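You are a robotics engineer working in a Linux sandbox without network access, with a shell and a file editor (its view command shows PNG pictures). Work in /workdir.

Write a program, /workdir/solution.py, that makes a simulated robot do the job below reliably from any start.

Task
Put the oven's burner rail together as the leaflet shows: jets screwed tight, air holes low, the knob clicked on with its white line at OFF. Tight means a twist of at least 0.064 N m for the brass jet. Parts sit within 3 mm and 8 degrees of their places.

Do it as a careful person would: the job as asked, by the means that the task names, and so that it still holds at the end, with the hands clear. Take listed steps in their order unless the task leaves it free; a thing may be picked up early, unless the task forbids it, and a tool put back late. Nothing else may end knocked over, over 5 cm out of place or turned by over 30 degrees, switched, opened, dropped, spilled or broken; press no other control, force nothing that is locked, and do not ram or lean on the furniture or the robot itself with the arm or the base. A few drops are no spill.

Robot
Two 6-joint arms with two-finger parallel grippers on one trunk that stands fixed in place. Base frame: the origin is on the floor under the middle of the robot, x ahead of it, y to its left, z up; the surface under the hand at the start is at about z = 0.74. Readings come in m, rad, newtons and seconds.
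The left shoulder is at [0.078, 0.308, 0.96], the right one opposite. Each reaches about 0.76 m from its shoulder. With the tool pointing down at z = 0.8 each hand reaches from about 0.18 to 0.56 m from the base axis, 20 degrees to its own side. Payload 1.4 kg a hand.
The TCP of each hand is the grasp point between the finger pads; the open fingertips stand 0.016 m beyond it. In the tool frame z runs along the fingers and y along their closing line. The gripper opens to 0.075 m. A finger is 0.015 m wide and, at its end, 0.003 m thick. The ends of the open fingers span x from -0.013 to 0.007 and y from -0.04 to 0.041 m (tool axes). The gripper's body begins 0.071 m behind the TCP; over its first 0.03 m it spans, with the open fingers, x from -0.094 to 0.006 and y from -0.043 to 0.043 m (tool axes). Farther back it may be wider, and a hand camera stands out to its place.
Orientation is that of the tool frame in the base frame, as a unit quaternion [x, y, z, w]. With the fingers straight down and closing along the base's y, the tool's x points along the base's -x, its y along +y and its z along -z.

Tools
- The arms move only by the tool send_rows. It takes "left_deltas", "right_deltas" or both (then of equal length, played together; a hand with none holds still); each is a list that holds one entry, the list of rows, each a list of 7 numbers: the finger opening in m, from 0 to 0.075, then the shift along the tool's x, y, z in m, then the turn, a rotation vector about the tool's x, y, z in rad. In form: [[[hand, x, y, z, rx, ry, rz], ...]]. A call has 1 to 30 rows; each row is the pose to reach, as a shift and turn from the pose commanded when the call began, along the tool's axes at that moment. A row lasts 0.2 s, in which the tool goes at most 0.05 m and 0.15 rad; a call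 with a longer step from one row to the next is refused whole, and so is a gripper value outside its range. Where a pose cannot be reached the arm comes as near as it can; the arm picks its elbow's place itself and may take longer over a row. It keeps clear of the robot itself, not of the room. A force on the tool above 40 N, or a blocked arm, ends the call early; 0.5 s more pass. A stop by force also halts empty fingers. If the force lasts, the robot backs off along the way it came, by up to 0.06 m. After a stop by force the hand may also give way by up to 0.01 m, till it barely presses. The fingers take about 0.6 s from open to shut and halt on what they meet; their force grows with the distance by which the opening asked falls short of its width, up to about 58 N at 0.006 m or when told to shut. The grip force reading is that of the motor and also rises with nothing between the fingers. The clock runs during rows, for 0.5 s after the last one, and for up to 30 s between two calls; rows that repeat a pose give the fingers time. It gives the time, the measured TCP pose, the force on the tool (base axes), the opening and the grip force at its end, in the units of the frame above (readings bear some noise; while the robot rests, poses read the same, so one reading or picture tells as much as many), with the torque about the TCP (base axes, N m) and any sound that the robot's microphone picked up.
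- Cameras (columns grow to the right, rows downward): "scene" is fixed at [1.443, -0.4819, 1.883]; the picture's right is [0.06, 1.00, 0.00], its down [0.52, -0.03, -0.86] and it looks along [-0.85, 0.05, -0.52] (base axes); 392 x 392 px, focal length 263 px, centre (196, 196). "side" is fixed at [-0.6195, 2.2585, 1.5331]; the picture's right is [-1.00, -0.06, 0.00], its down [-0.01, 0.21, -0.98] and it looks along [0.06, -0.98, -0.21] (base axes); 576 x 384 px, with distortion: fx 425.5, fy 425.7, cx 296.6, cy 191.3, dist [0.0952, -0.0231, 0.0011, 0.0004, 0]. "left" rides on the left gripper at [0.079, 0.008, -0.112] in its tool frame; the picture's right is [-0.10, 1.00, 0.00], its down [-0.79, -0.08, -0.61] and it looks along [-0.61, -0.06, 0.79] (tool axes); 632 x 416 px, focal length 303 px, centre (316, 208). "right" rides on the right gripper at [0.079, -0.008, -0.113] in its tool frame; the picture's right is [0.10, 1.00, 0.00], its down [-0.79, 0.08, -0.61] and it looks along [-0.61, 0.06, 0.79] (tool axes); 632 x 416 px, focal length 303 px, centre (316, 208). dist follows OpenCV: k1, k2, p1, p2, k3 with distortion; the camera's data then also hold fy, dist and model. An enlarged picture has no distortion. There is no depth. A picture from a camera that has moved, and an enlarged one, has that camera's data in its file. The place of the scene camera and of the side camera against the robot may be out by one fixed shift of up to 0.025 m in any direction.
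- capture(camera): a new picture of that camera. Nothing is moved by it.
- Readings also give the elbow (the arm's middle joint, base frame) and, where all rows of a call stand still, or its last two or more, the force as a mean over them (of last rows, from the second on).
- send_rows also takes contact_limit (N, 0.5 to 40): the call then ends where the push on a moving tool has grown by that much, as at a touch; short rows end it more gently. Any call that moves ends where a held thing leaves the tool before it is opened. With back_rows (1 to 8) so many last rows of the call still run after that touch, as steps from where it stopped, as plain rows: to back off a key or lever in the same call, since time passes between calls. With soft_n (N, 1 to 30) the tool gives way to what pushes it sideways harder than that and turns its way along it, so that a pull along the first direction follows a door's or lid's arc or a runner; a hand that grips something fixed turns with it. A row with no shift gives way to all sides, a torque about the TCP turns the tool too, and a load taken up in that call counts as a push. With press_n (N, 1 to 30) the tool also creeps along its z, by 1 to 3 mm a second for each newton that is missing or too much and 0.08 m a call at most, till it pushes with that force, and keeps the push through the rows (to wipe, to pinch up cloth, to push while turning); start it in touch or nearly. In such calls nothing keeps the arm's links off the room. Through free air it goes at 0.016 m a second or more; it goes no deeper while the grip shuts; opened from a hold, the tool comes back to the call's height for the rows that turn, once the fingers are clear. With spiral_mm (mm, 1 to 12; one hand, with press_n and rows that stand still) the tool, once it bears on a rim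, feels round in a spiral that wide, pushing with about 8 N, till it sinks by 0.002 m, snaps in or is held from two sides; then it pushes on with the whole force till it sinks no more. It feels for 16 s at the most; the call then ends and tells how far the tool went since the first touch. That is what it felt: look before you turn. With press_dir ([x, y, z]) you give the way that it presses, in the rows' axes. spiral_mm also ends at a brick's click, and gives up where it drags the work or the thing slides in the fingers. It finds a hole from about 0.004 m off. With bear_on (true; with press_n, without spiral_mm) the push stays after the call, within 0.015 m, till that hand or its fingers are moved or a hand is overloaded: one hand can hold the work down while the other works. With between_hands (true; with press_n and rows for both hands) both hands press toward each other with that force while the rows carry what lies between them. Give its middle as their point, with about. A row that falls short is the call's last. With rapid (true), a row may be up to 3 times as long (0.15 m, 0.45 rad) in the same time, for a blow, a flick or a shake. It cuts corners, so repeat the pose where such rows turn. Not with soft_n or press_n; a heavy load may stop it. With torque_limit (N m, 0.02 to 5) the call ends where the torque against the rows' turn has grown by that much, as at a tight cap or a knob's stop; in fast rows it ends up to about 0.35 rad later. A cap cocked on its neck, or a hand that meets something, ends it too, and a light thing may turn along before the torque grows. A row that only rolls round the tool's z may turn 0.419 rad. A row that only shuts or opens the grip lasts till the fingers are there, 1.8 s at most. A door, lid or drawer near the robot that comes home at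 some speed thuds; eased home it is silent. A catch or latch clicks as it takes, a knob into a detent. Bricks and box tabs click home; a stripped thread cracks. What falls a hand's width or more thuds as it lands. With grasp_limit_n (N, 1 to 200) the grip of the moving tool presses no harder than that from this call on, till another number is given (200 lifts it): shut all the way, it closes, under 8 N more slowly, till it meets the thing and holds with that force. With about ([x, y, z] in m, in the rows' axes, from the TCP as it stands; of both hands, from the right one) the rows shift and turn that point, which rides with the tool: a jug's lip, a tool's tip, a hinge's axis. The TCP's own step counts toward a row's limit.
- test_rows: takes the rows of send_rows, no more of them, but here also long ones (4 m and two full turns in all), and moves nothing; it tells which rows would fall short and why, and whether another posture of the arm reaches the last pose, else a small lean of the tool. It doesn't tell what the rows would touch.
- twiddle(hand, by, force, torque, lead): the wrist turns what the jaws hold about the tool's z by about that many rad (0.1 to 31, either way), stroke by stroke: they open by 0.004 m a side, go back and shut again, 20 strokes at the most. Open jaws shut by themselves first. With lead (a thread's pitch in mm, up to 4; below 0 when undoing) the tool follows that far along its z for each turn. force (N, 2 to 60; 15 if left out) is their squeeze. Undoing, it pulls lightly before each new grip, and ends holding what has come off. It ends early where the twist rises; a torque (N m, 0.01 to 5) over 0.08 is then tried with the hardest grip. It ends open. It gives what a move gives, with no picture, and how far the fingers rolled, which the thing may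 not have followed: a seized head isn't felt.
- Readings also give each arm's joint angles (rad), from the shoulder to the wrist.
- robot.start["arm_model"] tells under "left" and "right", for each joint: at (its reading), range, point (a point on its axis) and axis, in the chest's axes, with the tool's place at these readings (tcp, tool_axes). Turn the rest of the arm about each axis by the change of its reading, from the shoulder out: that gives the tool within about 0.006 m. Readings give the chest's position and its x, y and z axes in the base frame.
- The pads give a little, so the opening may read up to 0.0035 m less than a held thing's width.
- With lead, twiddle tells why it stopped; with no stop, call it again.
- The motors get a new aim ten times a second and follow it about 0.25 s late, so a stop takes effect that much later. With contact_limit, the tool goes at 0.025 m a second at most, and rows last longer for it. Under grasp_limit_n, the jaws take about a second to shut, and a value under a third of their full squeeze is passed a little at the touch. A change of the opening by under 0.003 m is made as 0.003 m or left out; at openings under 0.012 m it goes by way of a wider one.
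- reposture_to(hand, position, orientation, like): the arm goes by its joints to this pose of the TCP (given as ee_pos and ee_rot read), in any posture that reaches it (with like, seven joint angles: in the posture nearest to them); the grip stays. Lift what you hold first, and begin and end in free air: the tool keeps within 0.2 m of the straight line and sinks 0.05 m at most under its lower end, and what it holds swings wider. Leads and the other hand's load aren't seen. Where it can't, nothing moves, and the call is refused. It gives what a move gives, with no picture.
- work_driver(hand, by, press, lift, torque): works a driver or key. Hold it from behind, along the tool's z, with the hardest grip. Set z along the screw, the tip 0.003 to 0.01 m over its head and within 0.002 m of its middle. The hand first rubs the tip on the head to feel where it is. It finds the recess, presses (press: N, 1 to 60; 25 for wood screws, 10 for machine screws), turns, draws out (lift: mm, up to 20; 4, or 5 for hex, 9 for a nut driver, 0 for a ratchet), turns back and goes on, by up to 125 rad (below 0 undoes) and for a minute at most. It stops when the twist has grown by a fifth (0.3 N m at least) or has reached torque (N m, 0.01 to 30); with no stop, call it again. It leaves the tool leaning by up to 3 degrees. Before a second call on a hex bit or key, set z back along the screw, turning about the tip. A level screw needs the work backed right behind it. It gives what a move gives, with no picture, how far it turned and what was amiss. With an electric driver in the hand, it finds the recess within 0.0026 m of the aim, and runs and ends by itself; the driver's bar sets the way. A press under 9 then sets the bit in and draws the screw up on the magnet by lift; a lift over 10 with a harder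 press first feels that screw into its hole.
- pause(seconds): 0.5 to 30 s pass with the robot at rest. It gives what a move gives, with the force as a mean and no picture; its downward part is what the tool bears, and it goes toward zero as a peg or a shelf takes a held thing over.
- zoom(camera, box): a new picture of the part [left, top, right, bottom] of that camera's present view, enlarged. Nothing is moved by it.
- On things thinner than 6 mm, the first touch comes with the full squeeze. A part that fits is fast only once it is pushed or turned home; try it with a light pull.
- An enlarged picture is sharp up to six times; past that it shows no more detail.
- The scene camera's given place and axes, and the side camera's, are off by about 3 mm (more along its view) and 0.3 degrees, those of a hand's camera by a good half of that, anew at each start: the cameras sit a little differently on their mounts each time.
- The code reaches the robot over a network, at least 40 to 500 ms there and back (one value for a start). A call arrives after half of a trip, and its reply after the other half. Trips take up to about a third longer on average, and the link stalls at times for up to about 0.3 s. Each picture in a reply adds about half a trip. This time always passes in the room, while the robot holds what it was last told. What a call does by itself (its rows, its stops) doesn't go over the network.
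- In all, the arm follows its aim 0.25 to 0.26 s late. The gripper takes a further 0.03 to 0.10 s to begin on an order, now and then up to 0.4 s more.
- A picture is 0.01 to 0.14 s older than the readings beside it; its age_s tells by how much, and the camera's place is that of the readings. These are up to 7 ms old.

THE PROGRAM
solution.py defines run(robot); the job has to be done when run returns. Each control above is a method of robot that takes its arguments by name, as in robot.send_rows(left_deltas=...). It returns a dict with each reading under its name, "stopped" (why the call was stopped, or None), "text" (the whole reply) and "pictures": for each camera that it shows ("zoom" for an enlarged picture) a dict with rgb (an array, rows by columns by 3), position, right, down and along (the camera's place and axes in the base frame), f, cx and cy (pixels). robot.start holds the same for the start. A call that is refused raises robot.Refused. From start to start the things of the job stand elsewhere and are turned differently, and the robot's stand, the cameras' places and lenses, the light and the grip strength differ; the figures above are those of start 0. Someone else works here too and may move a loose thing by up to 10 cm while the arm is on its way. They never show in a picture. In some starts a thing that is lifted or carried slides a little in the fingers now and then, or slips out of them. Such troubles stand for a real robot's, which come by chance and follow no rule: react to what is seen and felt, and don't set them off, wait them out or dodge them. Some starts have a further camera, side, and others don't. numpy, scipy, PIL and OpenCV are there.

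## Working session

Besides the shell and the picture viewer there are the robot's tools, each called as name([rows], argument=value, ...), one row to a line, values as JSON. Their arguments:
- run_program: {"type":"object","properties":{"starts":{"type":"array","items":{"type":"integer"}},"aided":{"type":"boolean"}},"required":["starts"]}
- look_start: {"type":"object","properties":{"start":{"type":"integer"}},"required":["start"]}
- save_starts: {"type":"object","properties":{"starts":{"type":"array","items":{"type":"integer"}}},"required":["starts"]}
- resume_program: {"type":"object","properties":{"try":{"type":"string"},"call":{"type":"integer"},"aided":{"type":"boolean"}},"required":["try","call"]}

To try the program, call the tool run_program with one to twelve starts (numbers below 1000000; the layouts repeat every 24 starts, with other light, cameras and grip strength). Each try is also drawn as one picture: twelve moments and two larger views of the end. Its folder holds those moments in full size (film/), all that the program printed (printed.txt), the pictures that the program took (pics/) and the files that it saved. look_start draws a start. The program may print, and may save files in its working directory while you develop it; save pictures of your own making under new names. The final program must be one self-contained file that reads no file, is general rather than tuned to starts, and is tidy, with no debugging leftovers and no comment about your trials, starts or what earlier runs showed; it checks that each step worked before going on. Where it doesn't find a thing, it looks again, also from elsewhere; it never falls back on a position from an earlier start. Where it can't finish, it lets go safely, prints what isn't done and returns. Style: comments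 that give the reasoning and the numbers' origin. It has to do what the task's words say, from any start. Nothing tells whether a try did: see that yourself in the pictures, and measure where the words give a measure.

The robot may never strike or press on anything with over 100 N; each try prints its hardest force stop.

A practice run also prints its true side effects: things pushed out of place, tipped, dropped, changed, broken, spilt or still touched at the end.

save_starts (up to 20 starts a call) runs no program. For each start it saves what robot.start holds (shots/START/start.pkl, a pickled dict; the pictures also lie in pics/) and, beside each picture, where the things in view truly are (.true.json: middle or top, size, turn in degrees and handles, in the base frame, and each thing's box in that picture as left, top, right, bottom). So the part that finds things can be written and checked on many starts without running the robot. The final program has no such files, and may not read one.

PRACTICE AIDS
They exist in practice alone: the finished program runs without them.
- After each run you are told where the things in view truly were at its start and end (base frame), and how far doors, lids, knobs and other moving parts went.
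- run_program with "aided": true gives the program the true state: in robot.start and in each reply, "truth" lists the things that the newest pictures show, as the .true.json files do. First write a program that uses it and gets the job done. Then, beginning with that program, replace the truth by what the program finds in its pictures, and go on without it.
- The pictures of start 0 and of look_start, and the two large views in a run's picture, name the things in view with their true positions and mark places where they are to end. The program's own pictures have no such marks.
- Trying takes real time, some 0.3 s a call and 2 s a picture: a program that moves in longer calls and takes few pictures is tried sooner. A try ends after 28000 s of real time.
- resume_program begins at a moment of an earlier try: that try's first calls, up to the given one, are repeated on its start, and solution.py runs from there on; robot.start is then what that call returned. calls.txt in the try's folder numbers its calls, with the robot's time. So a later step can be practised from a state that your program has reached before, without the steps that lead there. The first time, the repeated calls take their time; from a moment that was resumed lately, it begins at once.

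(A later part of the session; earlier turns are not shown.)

```bash
cd /workdir; cat src/c_view.py src/d_arm.py
```

```text
# ---------------------------------------------------------------------------- seeing

RAY = np.geomspace(0.7, 110, 30)[:, None, None] * MM   # where a line of sight is tested


class View:
    """A picture with the true place of its camera, as well as that is known."""

    def __init__(self, picture, eye, hand, opening):
        self.rgb, self.eye, self.hand, self.opening = picture["rgb"], eye, hand, opening
        self.f, self.centre = picture["f"], np.array([picture["cx"], picture["cy"]]) - 0.5
        self.extent = np.array(self.rgb.shape[1::-1])
        # In logarithms a step of colour is as high in shadow as in light; the 20 grey
        # levels keep the grain of black areas from counting.
        self.log = np.log(self.rgb.astype(np.float32) + 20)
        self.blurs = {}

    def blurred(self, sigma):
        if sigma not in self.blurs:
            self.blurs[sigma] = cv2.GaussianBlur(self.log, (0, 0), sigma)
        return self.blurs[sigma]

    def pixels(self, X):
        d = self.eye.inv() @ X
        return self.centre + self.f * d[..., :2] / np.maximum(d[..., 2:], MM)

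    def pixel_size(self, point):
        return max((point - self.eye.p) @ self.eye.R[:, 2], 0.03) / self.f

    def rays(self, u):
        return np.concatenate([(u - self.centre) / self.f, np.ones(u.shape[:-1] + (1,))], -1) @ self.eye.R.T

    def on_plane(self, u, z):
        rays = self.rays(u)
        return self.eye.p + rays * (z - self.eye.p[2]) / np.minimum(rays[..., 2:], -1e-3)

    def sample(self, image, u):
        u = u.astype(np.float32)
        return cv2.remap(image, u[..., 0], u[..., 1], cv2.INTER_LINEAR, borderMode=cv2.BORDER_REPLICATE)

    def open_to(self, X, others=()):
        """Which points are in the picture and hidden neither by the fingers nor by others."""
        u = self.pixels(X)
        seen = ((u > 4) & (u < self.extent - 5)).all(-1) & ~behind_hand(self.hand.inv() @ X, self.hand.inv() @ self.eye.p, self.opening)
        sight = X + RAY * unit(self.eye.p - X)
        for shape, pose in others:
            near = np.linalg.norm(sight - pose @ shape.mid, axis=-1) < shape.size
            hidden = np.zeros(near.shape, bool)
            hidden[near] = shape.gap(pose.inv() @ sight[near]) < -0.1 * MM
            seen &= ~hidden.any(0)
        return seen

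    def outline(self, shape, pose, others=(), spacing=7):
        """Visible edge points in the shape's frame, their pixels and their normals in the picture."""
        step = spacing * self.pixel_size(pose @ shape.mid)
        points, tangents = shape.edges(pose.inv() @ self.eye.p, step)
        X = pose @ points
        u = self.pixels(X)
        run = self.pixels(pose @ (points + tangents * step / spacing)) - u
        keep = self.open_to(X, [(shape, pose), *others]) & (np.linalg.norm(run, axis=1) > 0.2)
        return points[keep], u[keep], unit(run[keep])[:, ::-1] * (1, -1)

    def find_edges(self, u, normals, reach):
        """Offset along each normal to the best edge within reach pixels, and that edge's height."""
        s = np.arange(-reach - 2, reach + 2.1, 0.5)
        image, profile = self.blurred(0.9 if reach < 7 else 1.6), 0
        for aside in (-2, 0, 2):
            at = (u + aside * normals[:, ::-1] * (1, -1))[:, None] + s[:, None] * normals[:, None]
            profile = profile + self.sample(image, at) / 3
        rise, s = np.linalg.norm(profile[:, 4:] - profile[:, :-4], axis=2), s[2:-2]
        a, b, c = rise[:, :-2], rise[:, 1:-1], rise[:, 2:]
        merit = np.sqrt(b) * ((b >= a) & (b > c)) * np.exp(-0.5 * (s[1:-1] / (0.8 * reach)) ** 2)
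        k = np.arange(len(u)), merit.argmax(1)
        offset = s[1:-1][k[1]] + 0.25 * (a - c)[k] / np.minimum((a - 2 * b + c)[k], -1e-9)
        return offset, b[k] * (merit[k] > 0)

    def edge_field(self, scale):
        """Direction of the edges at 1/scale of the size, as a complex number of the doubled
        angle (so that light-dark and dark-light count alike), of length near 1 on a clear edge."""
        small = cv2.resize(self.log, None, fx=1 / scale, fy=1 / scale, interpolation=cv2.INTER_AREA)
        small = cv2.GaussianBlur(small, (0, 0), 0.9)
        g = (cv2.Sobel(small, -1, 1, 0) + 1j * cv2.Sobel(small, -1, 0, 1)) / 8
        return ((g * g).sum(2) / ((np.abs(g) ** 2).sum(2) + 0.05 ** 2)).astype(np.complex64)


def search(view, shape, guesses, spread, radius, grain, others):
    """Slide the outline of each guess over the picture, up to radius (m) from where it is
    expected, in steps of grain (m). Gives the guesses moved to their best match, best first."""
    mid = guesses[0] @ shape.mid
    scale = max(1.0, grain / view.pixel_size(mid))
    n = int(radius / view.pixel_size(mid) / scale) + 1
    field = np.pad(view.edge_field(scale), n + 2)
    ranked, prior = [], np.linalg.inv(spread[:3, :3])
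    for guess in guesses:
        _, u, normals = view.outline(shape, guess, others, spacing=2.5 * scale)
        total = np.zeros((2 * n + 1, 2 * n + 1), np.complex64)
        for (col, row), normal in zip(np.round((u + 0.5) / scale - 0.5).astype(int) + 2, normals):
            total += field[row:row + 2 * n + 1, col:col + 2 * n + 1] * np.complex64(complex(*normal) ** -2)
        row, col = np.unravel_index(total.real.argmax(), total.shape)
        mid = guess @ shape.mid
        ray = view.rays(view.pixels(mid) + scale * np.array([col - n, row - n]))
        there = view.eye.p + ray * (ray @ prior @ (mid - view.eye.p)) / (ray @ prior @ ray)   # the likeliest point on it
        ranked.append((total.real.max() / (len(u) + 8), guess.shifted(there - mid)))
    return [pose for _, pose in sorted(ranked, key=lambda entry: -entry[0])]


class Fit:
    """A measured pose, its covariance, and the share of the outline that lies on edges."""

    def __init__(self, pose, cov=None, match=0.0, count=0):
        self.pose, self.cov, self.match, self.count = pose, cov, match, count


def fit(views, shape, guess, spread, reach, others=()):
    """Draw the outline of a shape onto the edges in the views, starting within reach (m) of
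    them. spread is the covariance of the guess; it holds what the pictures can't tell."""
    pose, prior = guess, np.linalg.inv(spread)
    for shrink in (1, 0.7, 0.5, 0.35, 0.2, 0.1, 0.1):
        rows = []
        for view in views:
            points, u, normals = view.outline(shape, pose, others)
            if len(points):
                size = view.pixel_size(pose @ shape.mid)
                within = int(np.clip(reach * shrink / size, 3, 40))
                offset, height = view.find_edges(u, normals, within)
                slopes = [((view.pixels(pose.nudged(e) @ points) - u) * normals).sum(1) / 1e-5 for e in 1e-5 * np.eye(6)]
                # Neighbouring points share their errors (0.4 px of grain, 0.12 mm of shape),
                # so each is given three times that.
                error = np.full(len(u), np.hypot(0.4, 0.12 * MM / size))
                rows.append(np.column_stack([*slopes, offset, height, error, np.maximum(within / 4, error)]))
        if sum(map(len, rows)) < 12:
            return Fit(guess)
        rows = np.concatenate(rows)
        A, (offset, height, error, slack) = rows[:, :6], rows[:, 6:].T
        clear = height ** 2 / (height ** 2 + 0.06 ** 2)
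        step = np.zeros(6)
        for _ in range(5):
            weight = clear / (1 + ((offset - A @ step) / (1.5 * slack)) ** 2) ** 2 / (3 * error) ** 2
            cov = np.linalg.inv(A.T * weight @ A + prior)
            step = cov @ (A.T * weight @ offset - prior @ pose.minus(guess))
        pose = pose.nudged(step)
    match = np.mean(clear * np.exp(-0.5 * ((offset - A @ step) / (1.5 * error)) ** 2))
    # A thing of another size fits too, at another distance; so a long way from the guess counts against it.
    way = pose.minus(guess)
    return Fit(pose, cov, match - 0.01 * max(way @ prior @ way - 6, 0), len(rows))


def locate(views, shape, guesses, spread, radius, others=()):
    """The best Fit of a shape within radius (m) of some guesses; the first view leads."""
    grain = max(0.5 * MM, shape.size / 70)
    fits = [fit(views[:1], shape, pose, spread, 3.5 * grain, others)
            for pose in search(views[0], shape, guesses, spread, radius, grain, others)[:3]]
    best = max(fits, key=lambda f: f.match)
    return fit(views, shape, best.pose, spread, 1.5 * MM, others) if shape is RAIL else best


def spread_of(shift_mm, turn_deg, axes=np.eye(3)):
    """A covariance from standard deviations along and about some axes."""
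    Q = np.kron(np.eye(2), axes)
    return Q @ np.diag(np.r_[np.ones(3) * shift_mm * MM, np.ones(3) * turn_deg * DEG] ** 2) @ Q.T


def air_hole_vote(view, shape, pose):
    """Positive if a tube shows an air hole near its z = 0 end, negative near the other, else 0.
    Steel looks the same all along its length, so a hole is what differs from 7.5 mm up and down."""
    eye = pose.inv() @ view.eye.p
    rim = np.array([level(heading(eye) + a) for a in np.arange(-66, 67, 3) * DEG]) * shape.radius
    contrast = []
    for z in (AIR_HOLE, shape.height - AIR_HOLE):
        X = pose @ (rim + UP * (z + np.array([-7.5, 7.5, -1.5, 0, 1.5])[:, None, None] * MM))
        below, above, *hole = view.sample(view.blurred(0.9), view.pixels(X)).mean(-1)
        dark = np.minimum(below, above) - np.mean(hole, axis=0) - np.abs(below - above)
        seen = view.open_to(X.reshape(-1, 3)).reshape(5, -1).all(0)
        contrast.append(ndimage.uniform_filter1d(np.maximum(dark, 0) * seen, 5, mode="constant").max())
    return np.sign(contrast[0] - contrast[1]) * (max(contrast) > 0.2 + 2 * min(contrast))


@functools.lru_cache(8)
def colours(view):
    """Masks of a whole picture. Yellowness (log green - log blue) is the same all over the wood,
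    in light and shade: 0.25 above that of the grey gripper. Brass lies 0.4 higher still."""
    log = cv2.GaussianBlur(np.log(view.rgb.astype(np.float32) + 8), (0, 0), 1.0)
    red, yellow, light = log[..., 0] - log[..., 1], log[..., 1] - log[..., 2], log[..., 1]
    u = np.mgrid[2:view.extent[0]:4, 2:view.extent[1]:4].T
    far = view.eye.p + 0.3 * unit(view.rays(u)).reshape(-1, 3)
    hand = behind_hand(view.hand.inv() @ far, view.hand.inv() @ view.eye.p, view.opening).reshape(u.shape[:2])
    hand = cv2.resize(hand.astype(np.uint8), tuple(view.extent)) > 0
    above_grey = yellow - np.median(yellow[hand])
    wood = (above_grey > 0.1) & (above_grey < 0.5) & ~hand
    wood |= not wood.any()
    red, yellow, light = (x - np.median(x[wood]) for x in (red, yellow, light))
    clear = ~ndimage.binary_dilation(hand, iterations=6)
    glare = (view.rgb[..., 0] > 240) & (above_grey > 0.03) & (yellow < 0)   # overexposed wood loses its colour
    return {"wood": ((np.abs(yellow) < 0.11) & (np.abs(red) < 0.15) | glare) & ~hand, "clear": clear,
            "brass": (yellow > 0.22) & (red < 0.45), "red": (red > 0.4) & (yellow < 0.15),
            "grey": (yellow < -0.11) & (red < 0.1) & (light < -0.25)}


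def silhouette(view, solids, pose, rim):
    """Mask of a thing in a picture, widened by rim (m)."""
    mask = np.zeros(view.rgb.shape[:2], np.uint8)
    for solid in solids:
        X = pose @ solid.skin()
        if ((view.eye.inv() @ X)[:, 2] > 0.02).all():
            hull = cv2.convexHull(view.pixels(X).astype(np.int32))
            cv2.fillConvexPoly(mask, hull, 1)
            cv2.polylines(mask, [hull], True, 1, 1 + int(2 * rim / view.pixel_size(X.mean(0))))
    return mask > 0


def blobs(view, colour, things, sizes):
    """The pixels of each patch of a colour that no known thing explains, that lies among wood
    or known things, and that is from sizes[0] to sizes[1] (m) long."""
    masks = colours(view)
    known = erased = np.zeros(view.rgb.shape[:2], bool)
    for shape, pose in things:
        known = known | silhouette(view, shape.solids, pose, 5 * MM)
        # On the rail's dark plate, brass and red still stand out.
        erased = erased | silhouette(view, shape.solids[shape is RAIL and colour != "grey":], pose, 5 * MM)
    mask = ndimage.binary_closing(masks[colour] & masks["clear"] & ~erased, iterations=2)
    labels, count = ndimage.label(ndimage.binary_opening(ndimage.binary_fill_holes(mask)))
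    for label in range(1, count + 1):
        blob = labels == label
        u = np.argwhere(blob)[:, ::-1].astype(float)
        point = view.on_plane(u.mean(0), TABLE + 0.02)
        length = np.ptp(u, axis=0).max() * view.pixel_size(point)
        if sizes[0] < length < sizes[1] and 0.1 < point[0] < 0.85 and -0.55 < point[1] < 0.75:
            around = ndimage.binary_dilation(blob, iterations=8) & ~ndimage.binary_dilation(blob, iterations=3) & masks["clear"]
            if not things or (masks["wood"] | known)[around].mean() > 0.5:
                yield u


def mouths(view, things, least):
    """Pixels at which the dark bore of an upright tube may show. Steel mirrors the wood, so colour
    doesn't find it; but redrawn as seen from above, the bore is a dark circle of known size. least: the
    share of that circle that must be an edge from dark to light."""
    cell, bore = 1.5 * MM, 9.4 * MM
    X = np.array([0.12, -0.5, TABLE + 0.06]) + cell * np.moveaxis(np.mgrid[:450, :800, :1][..., 0], 0, -1)
    u = view.pixels(X)
    clear = colours(view)["clear"].copy()
    for shape, pose in things:
        if shape is not RAIL:
            clear &= ~silhouette(view, shape.solids, pose, 3 * MM)
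    flat = view.sample(view.blurred(0.9), u).mean(-1)
    slope = np.array(np.gradient(flat))
    slope /= np.hypot(np.hypot(*slope), 0.04)
    offsets = np.mgrid[-9:10, -9:10] * cell
    ring = np.exp(-0.5 * ((np.hypot(*offsets) - bore) / (0.6 * cell)) ** 2)
    score = sum(cv2.filter2D(g, -1, ring * d / bore / ring.sum()) for g, d in zip(slope, offsets))
    score *= view.sample(clear.astype(np.float32), u) * ((u > 0) & (u < view.extent)).all(-1)
    peaks = (score > least) & (score == ndimage.maximum_filter(score, 15))
    return u[peaks]


def lying_at(shape, rests, spot):
    """The poses in which a part may rest at a spot: every 10 degrees of heading, where that shows."""
    return [shape.resting(spot, turn(UP * a) @ turn(EY * (np.pi / 2 - rise)) @ turn(UP * spin)) for rise, spin in rests
            for a in ([0] if shape.round and abs(rise) > 1.5 else np.arange(0, 180 if shape in TUBES else 360, 10) * DEG)]


# ---------------------------------------------------------------------------- the arms

JOINTS = [0, 1, 3, 4, 5, 6]      # entry 2 of the seven readings never moves
# How far each joint trails its aim before it overcomes its friction (measured, rad).
PLAY = np.array([6, 25, 20, 17, 12, 12]) * 1e-3


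class Mishap(Exception):
    """A step didn't work out; the job looks again and tries anew."""


def pointing(azimuth, tilt):
    """Hand orientation: fingers tilted from straight down toward the azimuth, with the
    camera on the opposite side and the closing line level."""
    return turn(UP * azimuth) @ turn(-EY * tilt) @ np.diag([-1.0, 1.0, -1.0])


class Kinematics:
    """The arm of arm_model: a yaw joint, three parallel pitch joints, a side swing, a roll."""

    def __init__(self, start, side):
        model, chest = start["arm_model"][side], np.array(start["chest position"])
        self.at, self.limits = np.array(model["at"])[JOINTS], np.array(model["range"])[JOINTS]
        self.points, self.axes = np.array(model["point"])[JOINTS] + chest, unit(np.array(model["axis"])[JOINTS])
        self.tool = Pose(model["tcp"] + chest, Rotation.from_matrix(np.array(model["tool_axes"]).T).as_matrix())
        self.base, pitch, swing, roll = self.points[0], self.axes[1], self.axes[4], self.axes[5]
        self.out = np.cross(pitch, UP)
        wrist = self.points[5] + roll * ((self.points[4] - self.points[5]) @ roll)
        self.wrist = self.tool.inv() @ wrist
        # The pitch joints work in one plane; there, points are written as up + i * outward.
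        flat = [(x - self.base) @ (UP + 1j * self.out) for x in (*self.points[1:4], wrist)]
        self.shoulder, self.links = flat[0], np.diff(flat)
        self.frame = np.array([pitch, swing, np.cross(pitch, swing)]).T
        self.roll_sign = np.sign(self.frame[:, 2] @ roll)
        self.swing_zero = np.arcsin(self.roll_sign * roll @ pitch)
        self.to_frame = self.tool.R.T @ turn(swing * self.swing_zero) @ self.frame

    def forward(self, q):
        """The tool's pose and its Jacobian."""
        chain, axes, points = Pose(), [], []
        for axis, point, R in zip(self.axes, self.points, turn(self.axes * (q - self.at)[:, None])):
            axes.append(chain.R @ axis)
            points.append(chain @ point)
            chain = chain @ Pose(point - R @ point, R)
        pose = chain @ self.tool
        return pose, np.vstack([np.cross(axes, pose.p - points).T, np.transpose(axes)])

    def inverse(self, pose):
        """Joint angles for a pose, elbow up; None if it is too far."""
        w = pose @ self.wrist - self.base
        yaw = wrap(heading(w) - heading(self.out))
        M = self.frame.T @ turn(-yaw * UP) @ pose.R @ self.to_frame
        pitch, swing, roll = np.arctan2(-M[1, 2], M[2, 2]), np.arcsin(np.clip(M[0, 2], -1, 1)), np.arctan2(-M[0, 1], M[0, 0])
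        a, b, c = self.links
        target = w[2] + 1j * np.hypot(w[0], w[1]) - c * np.exp(1j * pitch) - self.shoulder
        cos = (abs(target) ** 2 - abs(a) ** 2 - abs(b) ** 2) / (2 * abs(a) * abs(b))
        if abs(cos) > 1:
            return None
        elbow = np.arccos(cos) - np.angle(b / a)
        shoulder = np.angle(target / (a + b * np.exp(1j * elbow)))
        q = self.at + (yaw * self.axes[0, 2], shoulder, elbow, pitch - shoulder - elbow, swing - self.swing_zero, roll * self.roll_sign)
        q[5] = wrap(q[5])
        return q

    def leeway(self, q):
        """Angle to the nearest joint limit. The controller falls short with the elbow under
        0.4 rad from straight, and folded past 2.5 rad the hand nears the robot's body."""
        if q is None:
            return -1.0
        return min((q - self.limits[:, 0]).min(), (self.limits[:, 1] - q).min(), (q[2] - 0.4) / 2, 2.6 - q[2])


class Calibration:
    """Kalman filter for how far each hand truly is from its readings, and for where the rail
    lies. The rail lies level on the table, so each sight of it tells about both."""

    # Per arm: joint offsets, their change per rad, the pitch joints' sag, a shift of the tool.
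    PRIOR = np.r_[np.array([0.7, 1.5, 1.5, 2, 1.5, 3.5]) * DEG, np.full(6, 0.7 * DEG), np.full(3, 1 * DEG), np.full(3, 2 * MM)]
    REST = spread_of(1.5, 0.5)   # what this model leaves unexplained
    SLOT = {"left": slice(3, 21), "right": slice(21, 39)}

    def __init__(self):
        self.state = np.zeros(39)
        self.cov = np.diag(np.r_[0, 0, 0, self.PRIOR, self.PRIOR] ** 2)
        self.rail, self.sighted = None, set()

    def basis(self, arm, q):
        pose, J = arm.kin.forward(q)
        bend = np.cumsum(q[1:4])
        sag = np.r_[np.sin(bend[0]) - 0.5, np.sin(bend[1]) - 0.9, np.tanh(3 * (2.7 - bend[2]))]
        return np.hstack([J, J * (q - (0.3, 0.5, 1.5, 0.8, 1.6, 0)), J[:, 1:4] * sag, np.vstack([pose.R, np.zeros((3, 3))])])

    def error(self, arm, q):
        return self.basis(arm, q) @ self.state[self.SLOT[arm.side]]

    def release_rail(self, pose):
        """The rail has moved to about this pose."""
        self.rail = Pose((*pose.p[:2], TABLE), turn(UP * heading(pose.R[:, 0])))
        self.cov[:3], self.cov[:, :3] = 0, 0
        self.cov[:3, :3] = np.diag([0.05, 0.05, 0.3]) ** 2

    def observe(self, arm, seen):
        """Take in a Fit of the rail from the arm's present pose."""
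        self.sighted.add(arm.side)
        if self.rail is None:
            self.release_rail(seen.pose)
        lever = np.eye(6)
        lever[:3, 3:] = np.cross(seen.pose.p - arm.pose.p, np.eye(3))
        H = np.zeros((6, len(self.state)))
        H[:, self.SLOT[arm.side]] = lever @ self.basis(arm, arm.q)
        H[(0, 1, 5), (0, 1, 2)] = -1
        noise = seen.cov + lever @ self.REST @ lever.T
        miss = self.rail.minus(seen.pose)
        if miss @ np.linalg.solve(H @ self.cov @ H.T + noise, miss) > 30:
            self.release_rail(seen.pose)
            miss = self.rail.minus(seen.pose)
        gain = self.cov @ H.T @ np.linalg.inv(H @ self.cov @ H.T + noise)
        self.state += gain @ miss
        self.cov -= gain @ H @ self.cov
        self.rail = self.rail.nudged(np.r_[self.state[:2], 0, 0, 0, self.state[2]])
        self.state[:3] = 0


class Arm:
    """One arm, moved in true poses; `read` and `aim` are in the motors' own terms."""

    def __init__(self, robot, side, calibration):
        self.robot, self.side, self.calibration = robot, side, calibration
        self.kin = Kinematics(robot.start, side)
        self.take(robot.start)
        self.aim, self.grip = self.read, 0.075
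        picture = robot.start["pictures"][side]
        self.mount = self.read.inv() @ camera_pose(picture)
        self.lens = {key: picture[key] for key in ("f", "cx", "cy")} | {"rgb": picture["rgb"]}

    def take(self, reply):
        self.reply = reply
        self.read = Pose(reply[self.side + "_ee_pos"], Rotation.from_quat(reply[self.side + "_ee_rot"]).as_matrix())
        self.q = np.array(reply[self.side + "_joint angles"])[JOINTS]
        self.opening = reply[self.side + "_opening"]
        self.force = np.array(reply[self.side + "_contact_force"])

    @property
    def pose(self):
        return self.read.nudged(self.calibration.error(self, self.q))

    def joints_for(self, pose):
        """Readings at which the hand truly has this pose; None if out of reach."""
        q = self.kin.inverse(pose)
        for _ in range(2):
            if q is not None:
                q = self.kin.inverse(pose.nudged(-self.calibration.error(self, q)))
        return q

    def pose_at(self, q):
        return self.kin.forward(q)[0].nudged(self.calibration.error(self, q))

    def send(self, aims, **options):
        """Play rows that go through these aims. Gives why they ended early, or None."""
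        for first in range(0, len(aims), 30):
            chunk = aims[first:first + 30]
            steps = [self.aim.inv() @ aim for aim in chunk]
            rows = [[self.grip, *step.p.tolist(), *turn_vector(step.R).tolist()] for step in steps]
            reply = self.robot.send_rows(**{self.side + "_deltas": [rows]}, **options)
            self.take(reply)
            self.aim = chunk[-1]
            if reply["stopped"] or "out of reach" in reply["text"]:
                self.aim = self.read   # the robot has dropped the rest and holds about here
                if not options:
                    raise Mishap(reply["stopped"] or "the arm fell short")
                return reply["stopped"] or "the arm fell short"

    def aims_for(self, qs, step=0.04):
        """Aims for a row of joint vectors, with more put in where a row would be too long."""
        # The model is tied to the readings here, so that its small errors drop out.
        here = self.kin.inverse(self.aim)
        aims, last, last_q = [], self.aim, self.q if here is None else here
        for q in qs:
            far = self.kin.forward(q)[0].minus(last)
            n = int(max(np.linalg.norm(far[:3]) / step, np.linalg.norm(far[3:]) / 0.125)) + 1
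            aims += [self.kin.forward(last_q + (q - last_q) * k / n)[0] for k in range(1, n + 1)]
            last, last_q = aims[-1], q
        return aims

    def follow(self, qs, step=0.04, **options):
        """Go through joint vectors, each joint's aim leading by what its friction holds it back."""
        moves = np.diff([self.kin.inverse(self.read), *qs], axis=0)
        led = [q + 0.8 * PLAY * np.clip(move / 0.004, -1, 1) for q, move in zip(qs, moves)]
        aims = self.aims_for(led, step)
        return self.send(aims + aims[-1:], **options)

    def straight(self, goal, step=0.02, start=None):
        """Joint vectors along the straight way to a true pose."""
        start = start or self.pose
        way = goal.minus(start)
        n = int(max(np.linalg.norm(way[:3]) / step, np.linalg.norm(way[3:]) / 0.12)) + 1
        qs = [self.joints_for(start.nudged(way * k / n)) for k in range(1, n + 1)]
        if any(q is None for q in qs):
            raise Mishap("the way is out of reach")
        return qs

    def shake(self, qs, fade=True, **options):
        """Go through joint vectors while all aims swing to and fro by a little more than the
        friction. The joints hardly move with it, but it centres them on the mean aim: they
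        end about 0.5 mm from it rather than 8 mm, and they give way to a light push."""
        sizes = [1.4] * len(qs) + [1.3, 1.15, 1.0, 0.85, 0.7] * fade
        qs = list(qs) + [qs[-1]] * 5 * fade
        swing = PLAY * (1.3, 1.15, -1.15, 1.2, 1.2, 1.2)
        swung = [q + swing * size * (-1) ** k for k, (q, size) in enumerate(zip(qs, sizes)) for _ in range(2)]
        return self.send(self.aims_for(swung + qs[-1:]), **options)

    def settle(self, goal, step=0.02):
        """Come to rest at a true pose in free air."""
        self.shake(self.straight(goal, step))
        # Most of what is left is the arm's sag. Counting from nearer the reading allows for it next time.
        self.aim = self.aim.nudged(0.7 * self.read.minus(self.aim))

    def set_grip(self, opening, force=None):
        self.grip = float(opening)
        return self.send([self.aim], **({"grasp_limit_n": force} if force else {}))

    def view_from(self, pose):
        """What a picture from this true pose would cover; it has no pixels of its own."""
        return View(self.lens, pose @ self.mount, pose, self.opening)

    def look(self, point=None, radius=None):
        """A picture: whole, or enlarged to show radius (m) about a point."""
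        if point is None:
            picture = self.robot.capture(camera=self.side)["pictures"][self.side]
        else:
            whole = self.view_from(self.pose)
            # Past six times an enlargement shows no more detail.
            half = whole.extent / 2 * np.clip(radius / whole.pixel_size(point) / (whole.extent[1] / 2), 1 / 6, 1)
            mid = np.clip(whole.pixels(point), half, whole.extent - half)
            box = np.round(np.r_[mid - half, mid + half]).astype(int).tolist()
            picture = self.robot.zoom(camera=self.side, box=box)["pictures"]["zoom"]
        return View(picture, self.pose @ self.mount, self.pose, self.opening)


def camera_pose(picture):
    axes = np.array([picture["right"], picture["down"], picture["along"]]).T
    return Pose(picture["position"], Rotation.from_matrix(axes).as_matrix())
```

```bash
cd /workdir; cat src/e_world.py src/f_planner.py
```

```text
# ---------------------------------------------------------------------------- what is where

class Part:
    def __init__(self, shape, pose):
        self.shape, self.pose = shape, pose
        self.seat = None
        self.ends_known = shape not in TUBES   # a tube's outline doesn't tell which end has the air holes

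    @property
    def mid(self):
        return self.pose @ self.shape.mid


class World:
    """The rail, the parts, and a map of whatever else stands on the table."""

    CELL = 0.01
    CORNER = np.array([0.0, -0.7, TABLE])
    GRID = CORNER + CELL * np.moveaxis(np.mgrid[:95, :155, :34], 0, -1)

    def __init__(self, calibration):
        self.calibration, self.parts = calibration, []
        self.empty = np.zeros(self.GRID.shape[:3], bool)
        self.clutter = np.ones(self.GRID.shape[:3])   # distance from those other things

    @property
    def rail(self):
        return self.calibration.rail

    def things(self, but=None):
        parts = [(part.shape, part.pose) for part in self.parts if part is not but]
        return parts if self.rail is None or but is RAIL else [(RAIL, self.rail), *parts]

    def floor(self, point):
        """Height of what a part at this place lies on: the table or the rail."""
        column = np.r_[point[:2], TABLE] + UP * np.arange(40)[:, None] * MM
        return column[np.flatnonzero(np.r_[True, RAIL.gap(self.rail.inv() @ column[1:]) <= 0])[-1], 2]

    def carve(self, views):
        """Where a line of sight ends on wood or on a known thing, it has met nothing else.
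        Things stand on the table, so all above such a line is empty as well."""
        low = self.GRID[:, :, :18]
        for view in views:
            masks = colours(view)
            known = np.any([silhouette(view, shape.solids, pose, 7 * MM) for shape, pose in self.things()], axis=0)
            free = ndimage.binary_erosion(ndimage.binary_opening(~(masks["wood"] | known)) == 0, iterations=4) & masks["clear"]
            col, row = np.moveaxis(np.clip(view.pixels(low), 0, view.extent - 1).astype(int), -1, 0)
            self.empty[:, :, :18] |= free[row, col]
        self.empty = np.logical_or.accumulate(self.empty, axis=2)
        # Nearer than the first wood lies the table's edge, with nothing on it.
        on_table = np.logical_or.accumulate(self.empty[:, :, :1], axis=0)
        solid = ndimage.binary_opening(~self.empty & on_table, np.ones((2, 2, 1)))
        self.clutter = (ndimage.distance_transform_edt(~solid) - 0.5) * self.CELL

    def rooms(self, X, needs):
        """How much more room than they need these points have: from the table, the clutter and each thing."""
        cells = np.clip(np.round((X - self.CORNER) / self.CELL).astype(int), 0, np.array(self.clutter.shape) - 1)
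        rooms = [(X[:, 2] - TABLE - needs).min(), (self.clutter[tuple(cells.T)] - needs).min()]
        for shape, pose in self.things():
            near = (np.linalg.norm(X - pose @ shape.mid, axis=1) < shape.size + 0.04) & (X[:, 2] < pose.p[2] + shape.height + 0.06)
            if near.any():
                rooms.append((shape.gap(pose.inv() @ X[near]) - needs[near]).min())
        return np.array(rooms)

    def hand_rooms(self, hand, opening, load=None):
        points, needs = hand_skin(round(opening / MM))
        if load is not None:
            points, needs = np.r_[points, load], np.r_[needs, np.zeros(len(load))]
        return self.rooms(hand @ points, needs)

    def bare_spots(self, but=None):
        """Points of the table, and how far each is from any thing and from the table's edge."""
        points = self.GRID[::2, ::2, 0].reshape(-1, 3)
        room = ndimage.distance_transform_edt(self.empty[:, :, 0])[::2, ::2].ravel() * self.CELL
        for shape, pose in self.things(but):
            room = np.minimum(room, shape.gap(pose.inv() @ (points + UP * 8 * MM)))
        return points, room


# ---------------------------------------------------------------------------- choosing poses

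AZIMUTHS = np.arange(-180, 180, 15) * DEG
TILTS = np.array([-45, -38, -32, -20, -10, 0, 10, 20, 28, 35, 40, 45, 52, 58]) * DEG
STROKE_STEP = 7 * DEG
SPARE = 18 * MM    # the fingers open this much wider than a part
MOVE = 4.0         # the cost of one more pick and place, against 0 to 1 for a cramped pose


def opening_for(width):
    return min(width + SPARE, 0.075)


def tilt_of(hand):
    return np.arctan2(-hand.R[2, 0], -hand.R[2, 2])


class Seat:
    """Where a part belongs on the rail. foot: where it rests when put on. guide: how far the stud,
    jet, tube or shaft then reaches into it. home: where it ends, if it is driven on from there."""

    def __init__(self, name, shape, foot, guide, home=None, base=None):
        self.name, self.shape, self.foot, self.guide, self.base = name, shape, foot, guide, base
        self.home = foot if home is None else home
        self.part, self.done, self.misses = None, False, 0

    def pose(self, rail):
        return rail @ Pose(self.home if self.done else self.foot)


class Hold:
    """A part in a hand: its pose in the tool frame, and its width between the fingers."""

    def __init__(self, arm, part, pose, width):
        self.arm, self.part, self.shape, self.pose, self.width = arm, part, part.shape, pose, width

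    def key(self):
        """Holds with the same key lead to the same hand poses."""
        axes = self.pose.R[:, 2 if self.shape.round else 1:]
        return (self.arm.side, *np.round(axes.ravel() * 20), *np.round(self.pose.p / (3 * MM)))


class Planner:
    """Finds hand poses that are in reach and clear of everything, and ranks them by a cost."""

    def __init__(self, world, arms):
        self.world, self.arms = world, arms

    def cost(self, arm, hand, opening, rise=0.0):
        """inf for a pose that can't be taken, or can't be reached from rise (m) above."""
        if arm.kin.leeway(arm.kin.inverse(hand)) < -0.1:
            return np.inf
        q = arm.joints_for(hand)
        leeway = arm.kin.leeway(q)
        if leeway > 0.05 and rise:
            leeway = min(leeway, arm.kin.leeway(arm.joints_for(hand.shifted(UP * rise))) + 0.02)
        if leeway <= 0.05:
            return np.inf
        rooms = self.world.hand_rooms(hand, opening)
        if rooms.min() < 0:
            return np.inf
        # At a tilt of 20 degrees the camera sees under what the hand holds, and still looks down on it.
        return ((np.maximum(1 - rooms / 0.015, 0) ** 2).sum() + max(1 - leeway / 0.25, 0)
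                + 0.5 * abs(tilt_of(hand) - 20 * DEG) + 0.1 * abs(q[5]))

    def allows(self, arm, hand, opening):
        """A looser test, for a pose that was planned and has since been corrected by sight."""
        return arm.kin.leeway(arm.joints_for(hand)) > 0.01 and self.world.hand_rooms(hand, opening)[1:].min() > -2 * MM

    def picks(self, part):
        """(cost, hand pose, Hold) for the ways to pick a part up, cheapest first."""
        shape, pose, best = part.shape, part.pose, {}
        standing, floor = abs(elevation(pose)) > 75 * DEG, (pose @ shape.skin)[:, 2].min()
        for height, width, across in shape.holds:
            # The closing line is level, and square to the part's axis.
            if standing and across is None:
                azimuths = AZIMUTHS
            elif standing or across is None:
                azimuths = heading(np.cross(pose.R @ across, UP) if standing else pose.R[:, 2]) + np.array([0, np.pi])
            else:
                continue
            for arm, azimuth, tilt in itertools.product(self.arms, azimuths, TILTS):
                R = pointing(azimuth, tilt)
                hand = Pose(pose @ (UP * height) - R @ PAD, R)
                hand = hand.shifted(UP * max(floor + 3.5 * MM - (hand @ TIPS)[:, 2].min(), 0))
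                cost = self.cost(arm, hand, opening_for(width), clearing(hand, part))
                hold = Hold(arm, part, hand.inv() @ pose, width)
                cost += 0.5 * (across is None and not shape.round)   # the knob's skirt is a narrow hold
                if cost < best.get(hold.key(), (np.inf,))[0]:
                    best[hold.key()] = cost, hand, hold
        return sorted(best.values(), key=lambda pick: pick[0])

    def mounting(self, hold, seat):
        """(cost, hand pose) of the best way to put a held part on its seat; inf if there is none."""
        hands = [self.world.rail @ Pose(seat.foot, turn(UP * a)) @ hold.pose.inv() for a in (AZIMUTHS if hold.shape.round else [0])]
        if not -25 * DEG < tilt_of(hands[0]) < 47 * DEG:
            return np.inf, None
        costs = np.array([self.cost(hold.arm, hand, opening_for(hold.width), seat.guide + 0.03) for hand in hands])
        return costs.min(), hands[costs.argmin()]

    def strokes(self, seat):
        """(arm, hand poses of one clockwise stroke about a jet). An upright hand only rolls; where
        the jet is too far for that, a tilted one swings about it. The longer the stroke the better."""
        best, point = (0, None, None), self.world.rail @ seat.home + UP * 14 * MM
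        for arm, tilt in itertools.product(self.arms, np.array([0, 10, 20, 28, 35, 40, 45]) * DEG):
            axes = [pointing(heading(point - arm.kin.base) - k * STROKE_STEP, tilt) for k in range(-22, 23)]
            hands = [Pose(point - R @ PAD, R) for R in axes]
            costs = np.array([self.cost(arm, hand, opening_for(2 * JET.radius), 0.03) for hand in hands])
            for first, steps in itertools.product(range(len(hands)), range(3, 23)):
                merit = steps / (1 + tilt) / (4 + costs[first:first + steps + 1].max())
                if first + steps < len(hands) and merit > best[0]:
                    best = merit, arm, hands[first:first + steps + 1]
        if not best[0]:
            raise Mishap("no room to turn the " + seat.name)
        return best[1:]

    def spots(self, arm, part, seat, near):
        """(cost, point) for roomy places on the table, from where the work can go on."""
        points, room = self.world.bare_spots(part)
        goal = self.world.rail @ seat.foot
        nearest = min(self.arms, key=lambda other: np.linalg.norm(other.kin.base - goal))
        costs = 2 * np.linalg.norm((points - near)[:, :2], axis=1) + np.maximum(1 - (room - part.shape.size) / 0.06, 0)
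        for user in (arm, nearest):
            # Between 0.28 and 0.42 m from the shoulder a hand can tilt both ways.
            costs += 8 * np.maximum(np.abs(np.linalg.norm((points - user.kin.base)[:, :2], axis=1) - 0.35) - 0.07, 0)
        costs[room < part.shape.radius + 0.025] = np.inf
        for _ in range(10):
            k = costs.argmin()
            if np.isfinite(costs[k]):
                yield costs[k], points[k]
            costs[np.linalg.norm(points - points[k], axis=1) < 0.05] = np.inf

    def settings(self, hold, spot):
        """(cost, hand pose, Part as it would then rest) for the ways to set a held part down at a spot."""
        shape, found = hold.shape, []
        for tilt in TILTS:
            raised = elevation(Pose(R=pointing(0, tilt)) @ hold.pose)
            rest = 90 * DEG if raised > 90 * DEG - shape.lean else 0.0
            if rest or abs(raised - 5 * DEG) < 15 * DEG:
                for azimuth in AZIMUTHS:
                    pose = shape.resting(spot, pointing(azimuth, tilt) @ hold.pose.R)
                    hand, axis = pose @ hold.pose.inv(), pose.R[:, 2]
                    if (hand @ TIPS)[:, 2].min() < spot[2] + 2 * MM:
                        hand = hand.shifted(UP * (spot[2] + 2 * MM - (hand @ TIPS)[:, 2].min()))
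                    cost = self.cost(hold.arm, hand, opening_for(hold.width), 0.04) + 2 * abs(raised - rest)
                    if np.isfinite(cost):
                        fallen = turn(np.cross(axis, UP if rest else level(heading(axis)))) @ pose.R
                        found.append((cost + MOVE * (not rest), hand, Part(shape, shape.resting(spot, fallen))))
        return sorted(found, key=lambda setting: setting[0])

    def goes_on(self, part, seat):
        """Whether the next move could mount this part or, if it lies, stand it up."""
        for _, _, hold in self.picks(part):
            if elevation(part.pose) > 75 * DEG:
                if np.isfinite(self.mounting(hold, seat)[0]):
                    return True
            elif any(elevation(then.pose) > 75 * DEG for _, _, then in self.settings(hold, np.r_[part.mid[:2], TABLE])):
                return True
        return False

    def setting(self, hold, seat, near, bound=np.inf, known=None):
        """(cost, hand pose, resting Part) of the best way to set a held part down, if it is below bound."""
        best, known = (bound, None, None), {} if known is None else known
        for spot_cost, spot in self.spots(hold.arm, hold.part, seat, near):
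            if MOVE + spot_cost >= best[0]:
                break
            for cost, hand, then in self.settings(hold, spot):
                cost += MOVE + spot_cost
                if cost >= best[0]:
                    break
                axes = then.pose.R[:, 2 if hold.shape.round else 1:]
                key = (*spot, *np.round(axes.ravel() * 3))
                if key not in known:
                    known[key] = self.goes_on(then, seat)
                cost += 1.5 * MOVE * (not known[key])
                if cost < best[0]:
                    best = cost, hand, then
        return best

    def plan(self, parts, seat):
        """(hand pose, Hold) for picking up the part that is easiest to bring on toward a seat."""
        picks = sorted((pick for part in parts for pick in self.picks(part)), key=lambda pick: pick[0])
        best, chosen, known = np.inf, None, {}
        for direct in (True, False):
            for cost, hand, hold in picks:
                if cost + MOVE * (not direct) < best:
                    self.world.parts.remove(hold.part)
                    cost += (self.mounting(hold, seat) if direct else self.setting(hold, seat, hold.part.mid, best - cost, known))[0]
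                    self.world.parts.append(hold.part)
                    if cost < best - 1e-6:
                        best, chosen = cost, (hand, hold)
        return chosen

    def lookouts(self, point, distance):
        """(arm, hand pose) from which a point shows beside the fingers, from sides 50 degrees apart."""
        for aside in np.array([0, 50, -50, 100, -100]) * DEG:
            for arm in sorted(self.arms, key=lambda arm: np.linalg.norm(arm.kin.base - point)):
                axes = [pointing(heading(point - arm.kin.base) + aside, tilt * DEG) for tilt in (10, 20, 0, 30, -15, 40)]
                hands = (Pose(point - R[:, 2] * distance, R) for R in axes)
                hand = next((h for h in hands if np.isfinite(self.cost(arm, h, 0.075)) and self.world.hand_rooms(h, 0.075).min() > 0.012), None)
                if hand:
                    yield arm, hand
                    break

    def route(self, arm, goal, load=None):
        """Joint vectors to a pose: up, across as low as leaves 15 mm to spare, and down."""
        start, opening, best = arm.pose, max(arm.grip, arm.opening), (-np.inf, None)
        ends = min(self.world.hand_rooms(pose, opening, load).min() for pose in (start, goal))
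        for height in np.arange(min(start.p[2], goal.p[2]), TABLE + 0.31, 0.02):
            first, last = raised(arm, start, height), raised(arm, goal, height)
            try:
                up, down = arm.straight(first, 0.025), arm.straight(goal, 0.025, last)
            except Mishap:
                continue
            qa, qb = up[-1], arm.joints_for(last)
            if qb is None:
                continue
            # Rows of 0.1 rad keep the hand under 0.04 m a row.
            across = list(np.linspace(qa, qb, 2 + int(max(np.abs(qb - qa).max() / 0.11, np.linalg.norm(last.p - first.p) / 0.03))))
            least = [min(self.world.hand_rooms(arm.pose_at(q), opening, load).min() for q in leg) for leg in (across, up + down)]
            spare = min(least[0] - 0.015, least[1] - min(ends, 0.008) + 0.004)
            if spare > best[0]:
                best = spare, up + across + across[-1:] + down
            if spare >= 0:
                break
        if best[0] < -0.015:
            raise Mishap("no clear way for the hand")
        return best[1]


def clearing(hand, part):
    """How far above its hold a hand must be for its fingertips to clear the part."""
    return max((part.pose @ part.shape.skin)[:, 2].max() + 0.012 - (hand @ TIPS)[:, 2].min(), 0.025)


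def raised(arm, pose, height):
    """A pose lifted to a height, and drawn toward the shoulder if it is out of reach up there."""
    if height <= pose.p[2]:
        return pose
    pose = pose.shifted(UP * (height - pose.p[2]))
    inward = level(heading(arm.kin.base - pose.p))
    poses = (pose.shifted(inward * d) for d in (0, 0.01, 0.02, 0.035, 0.05, 0.07, 0.1, -0.02, -0.05))
    return next((p for p in poses if arm.kin.leeway(arm.joints_for(p)) > 0.04), pose)
```

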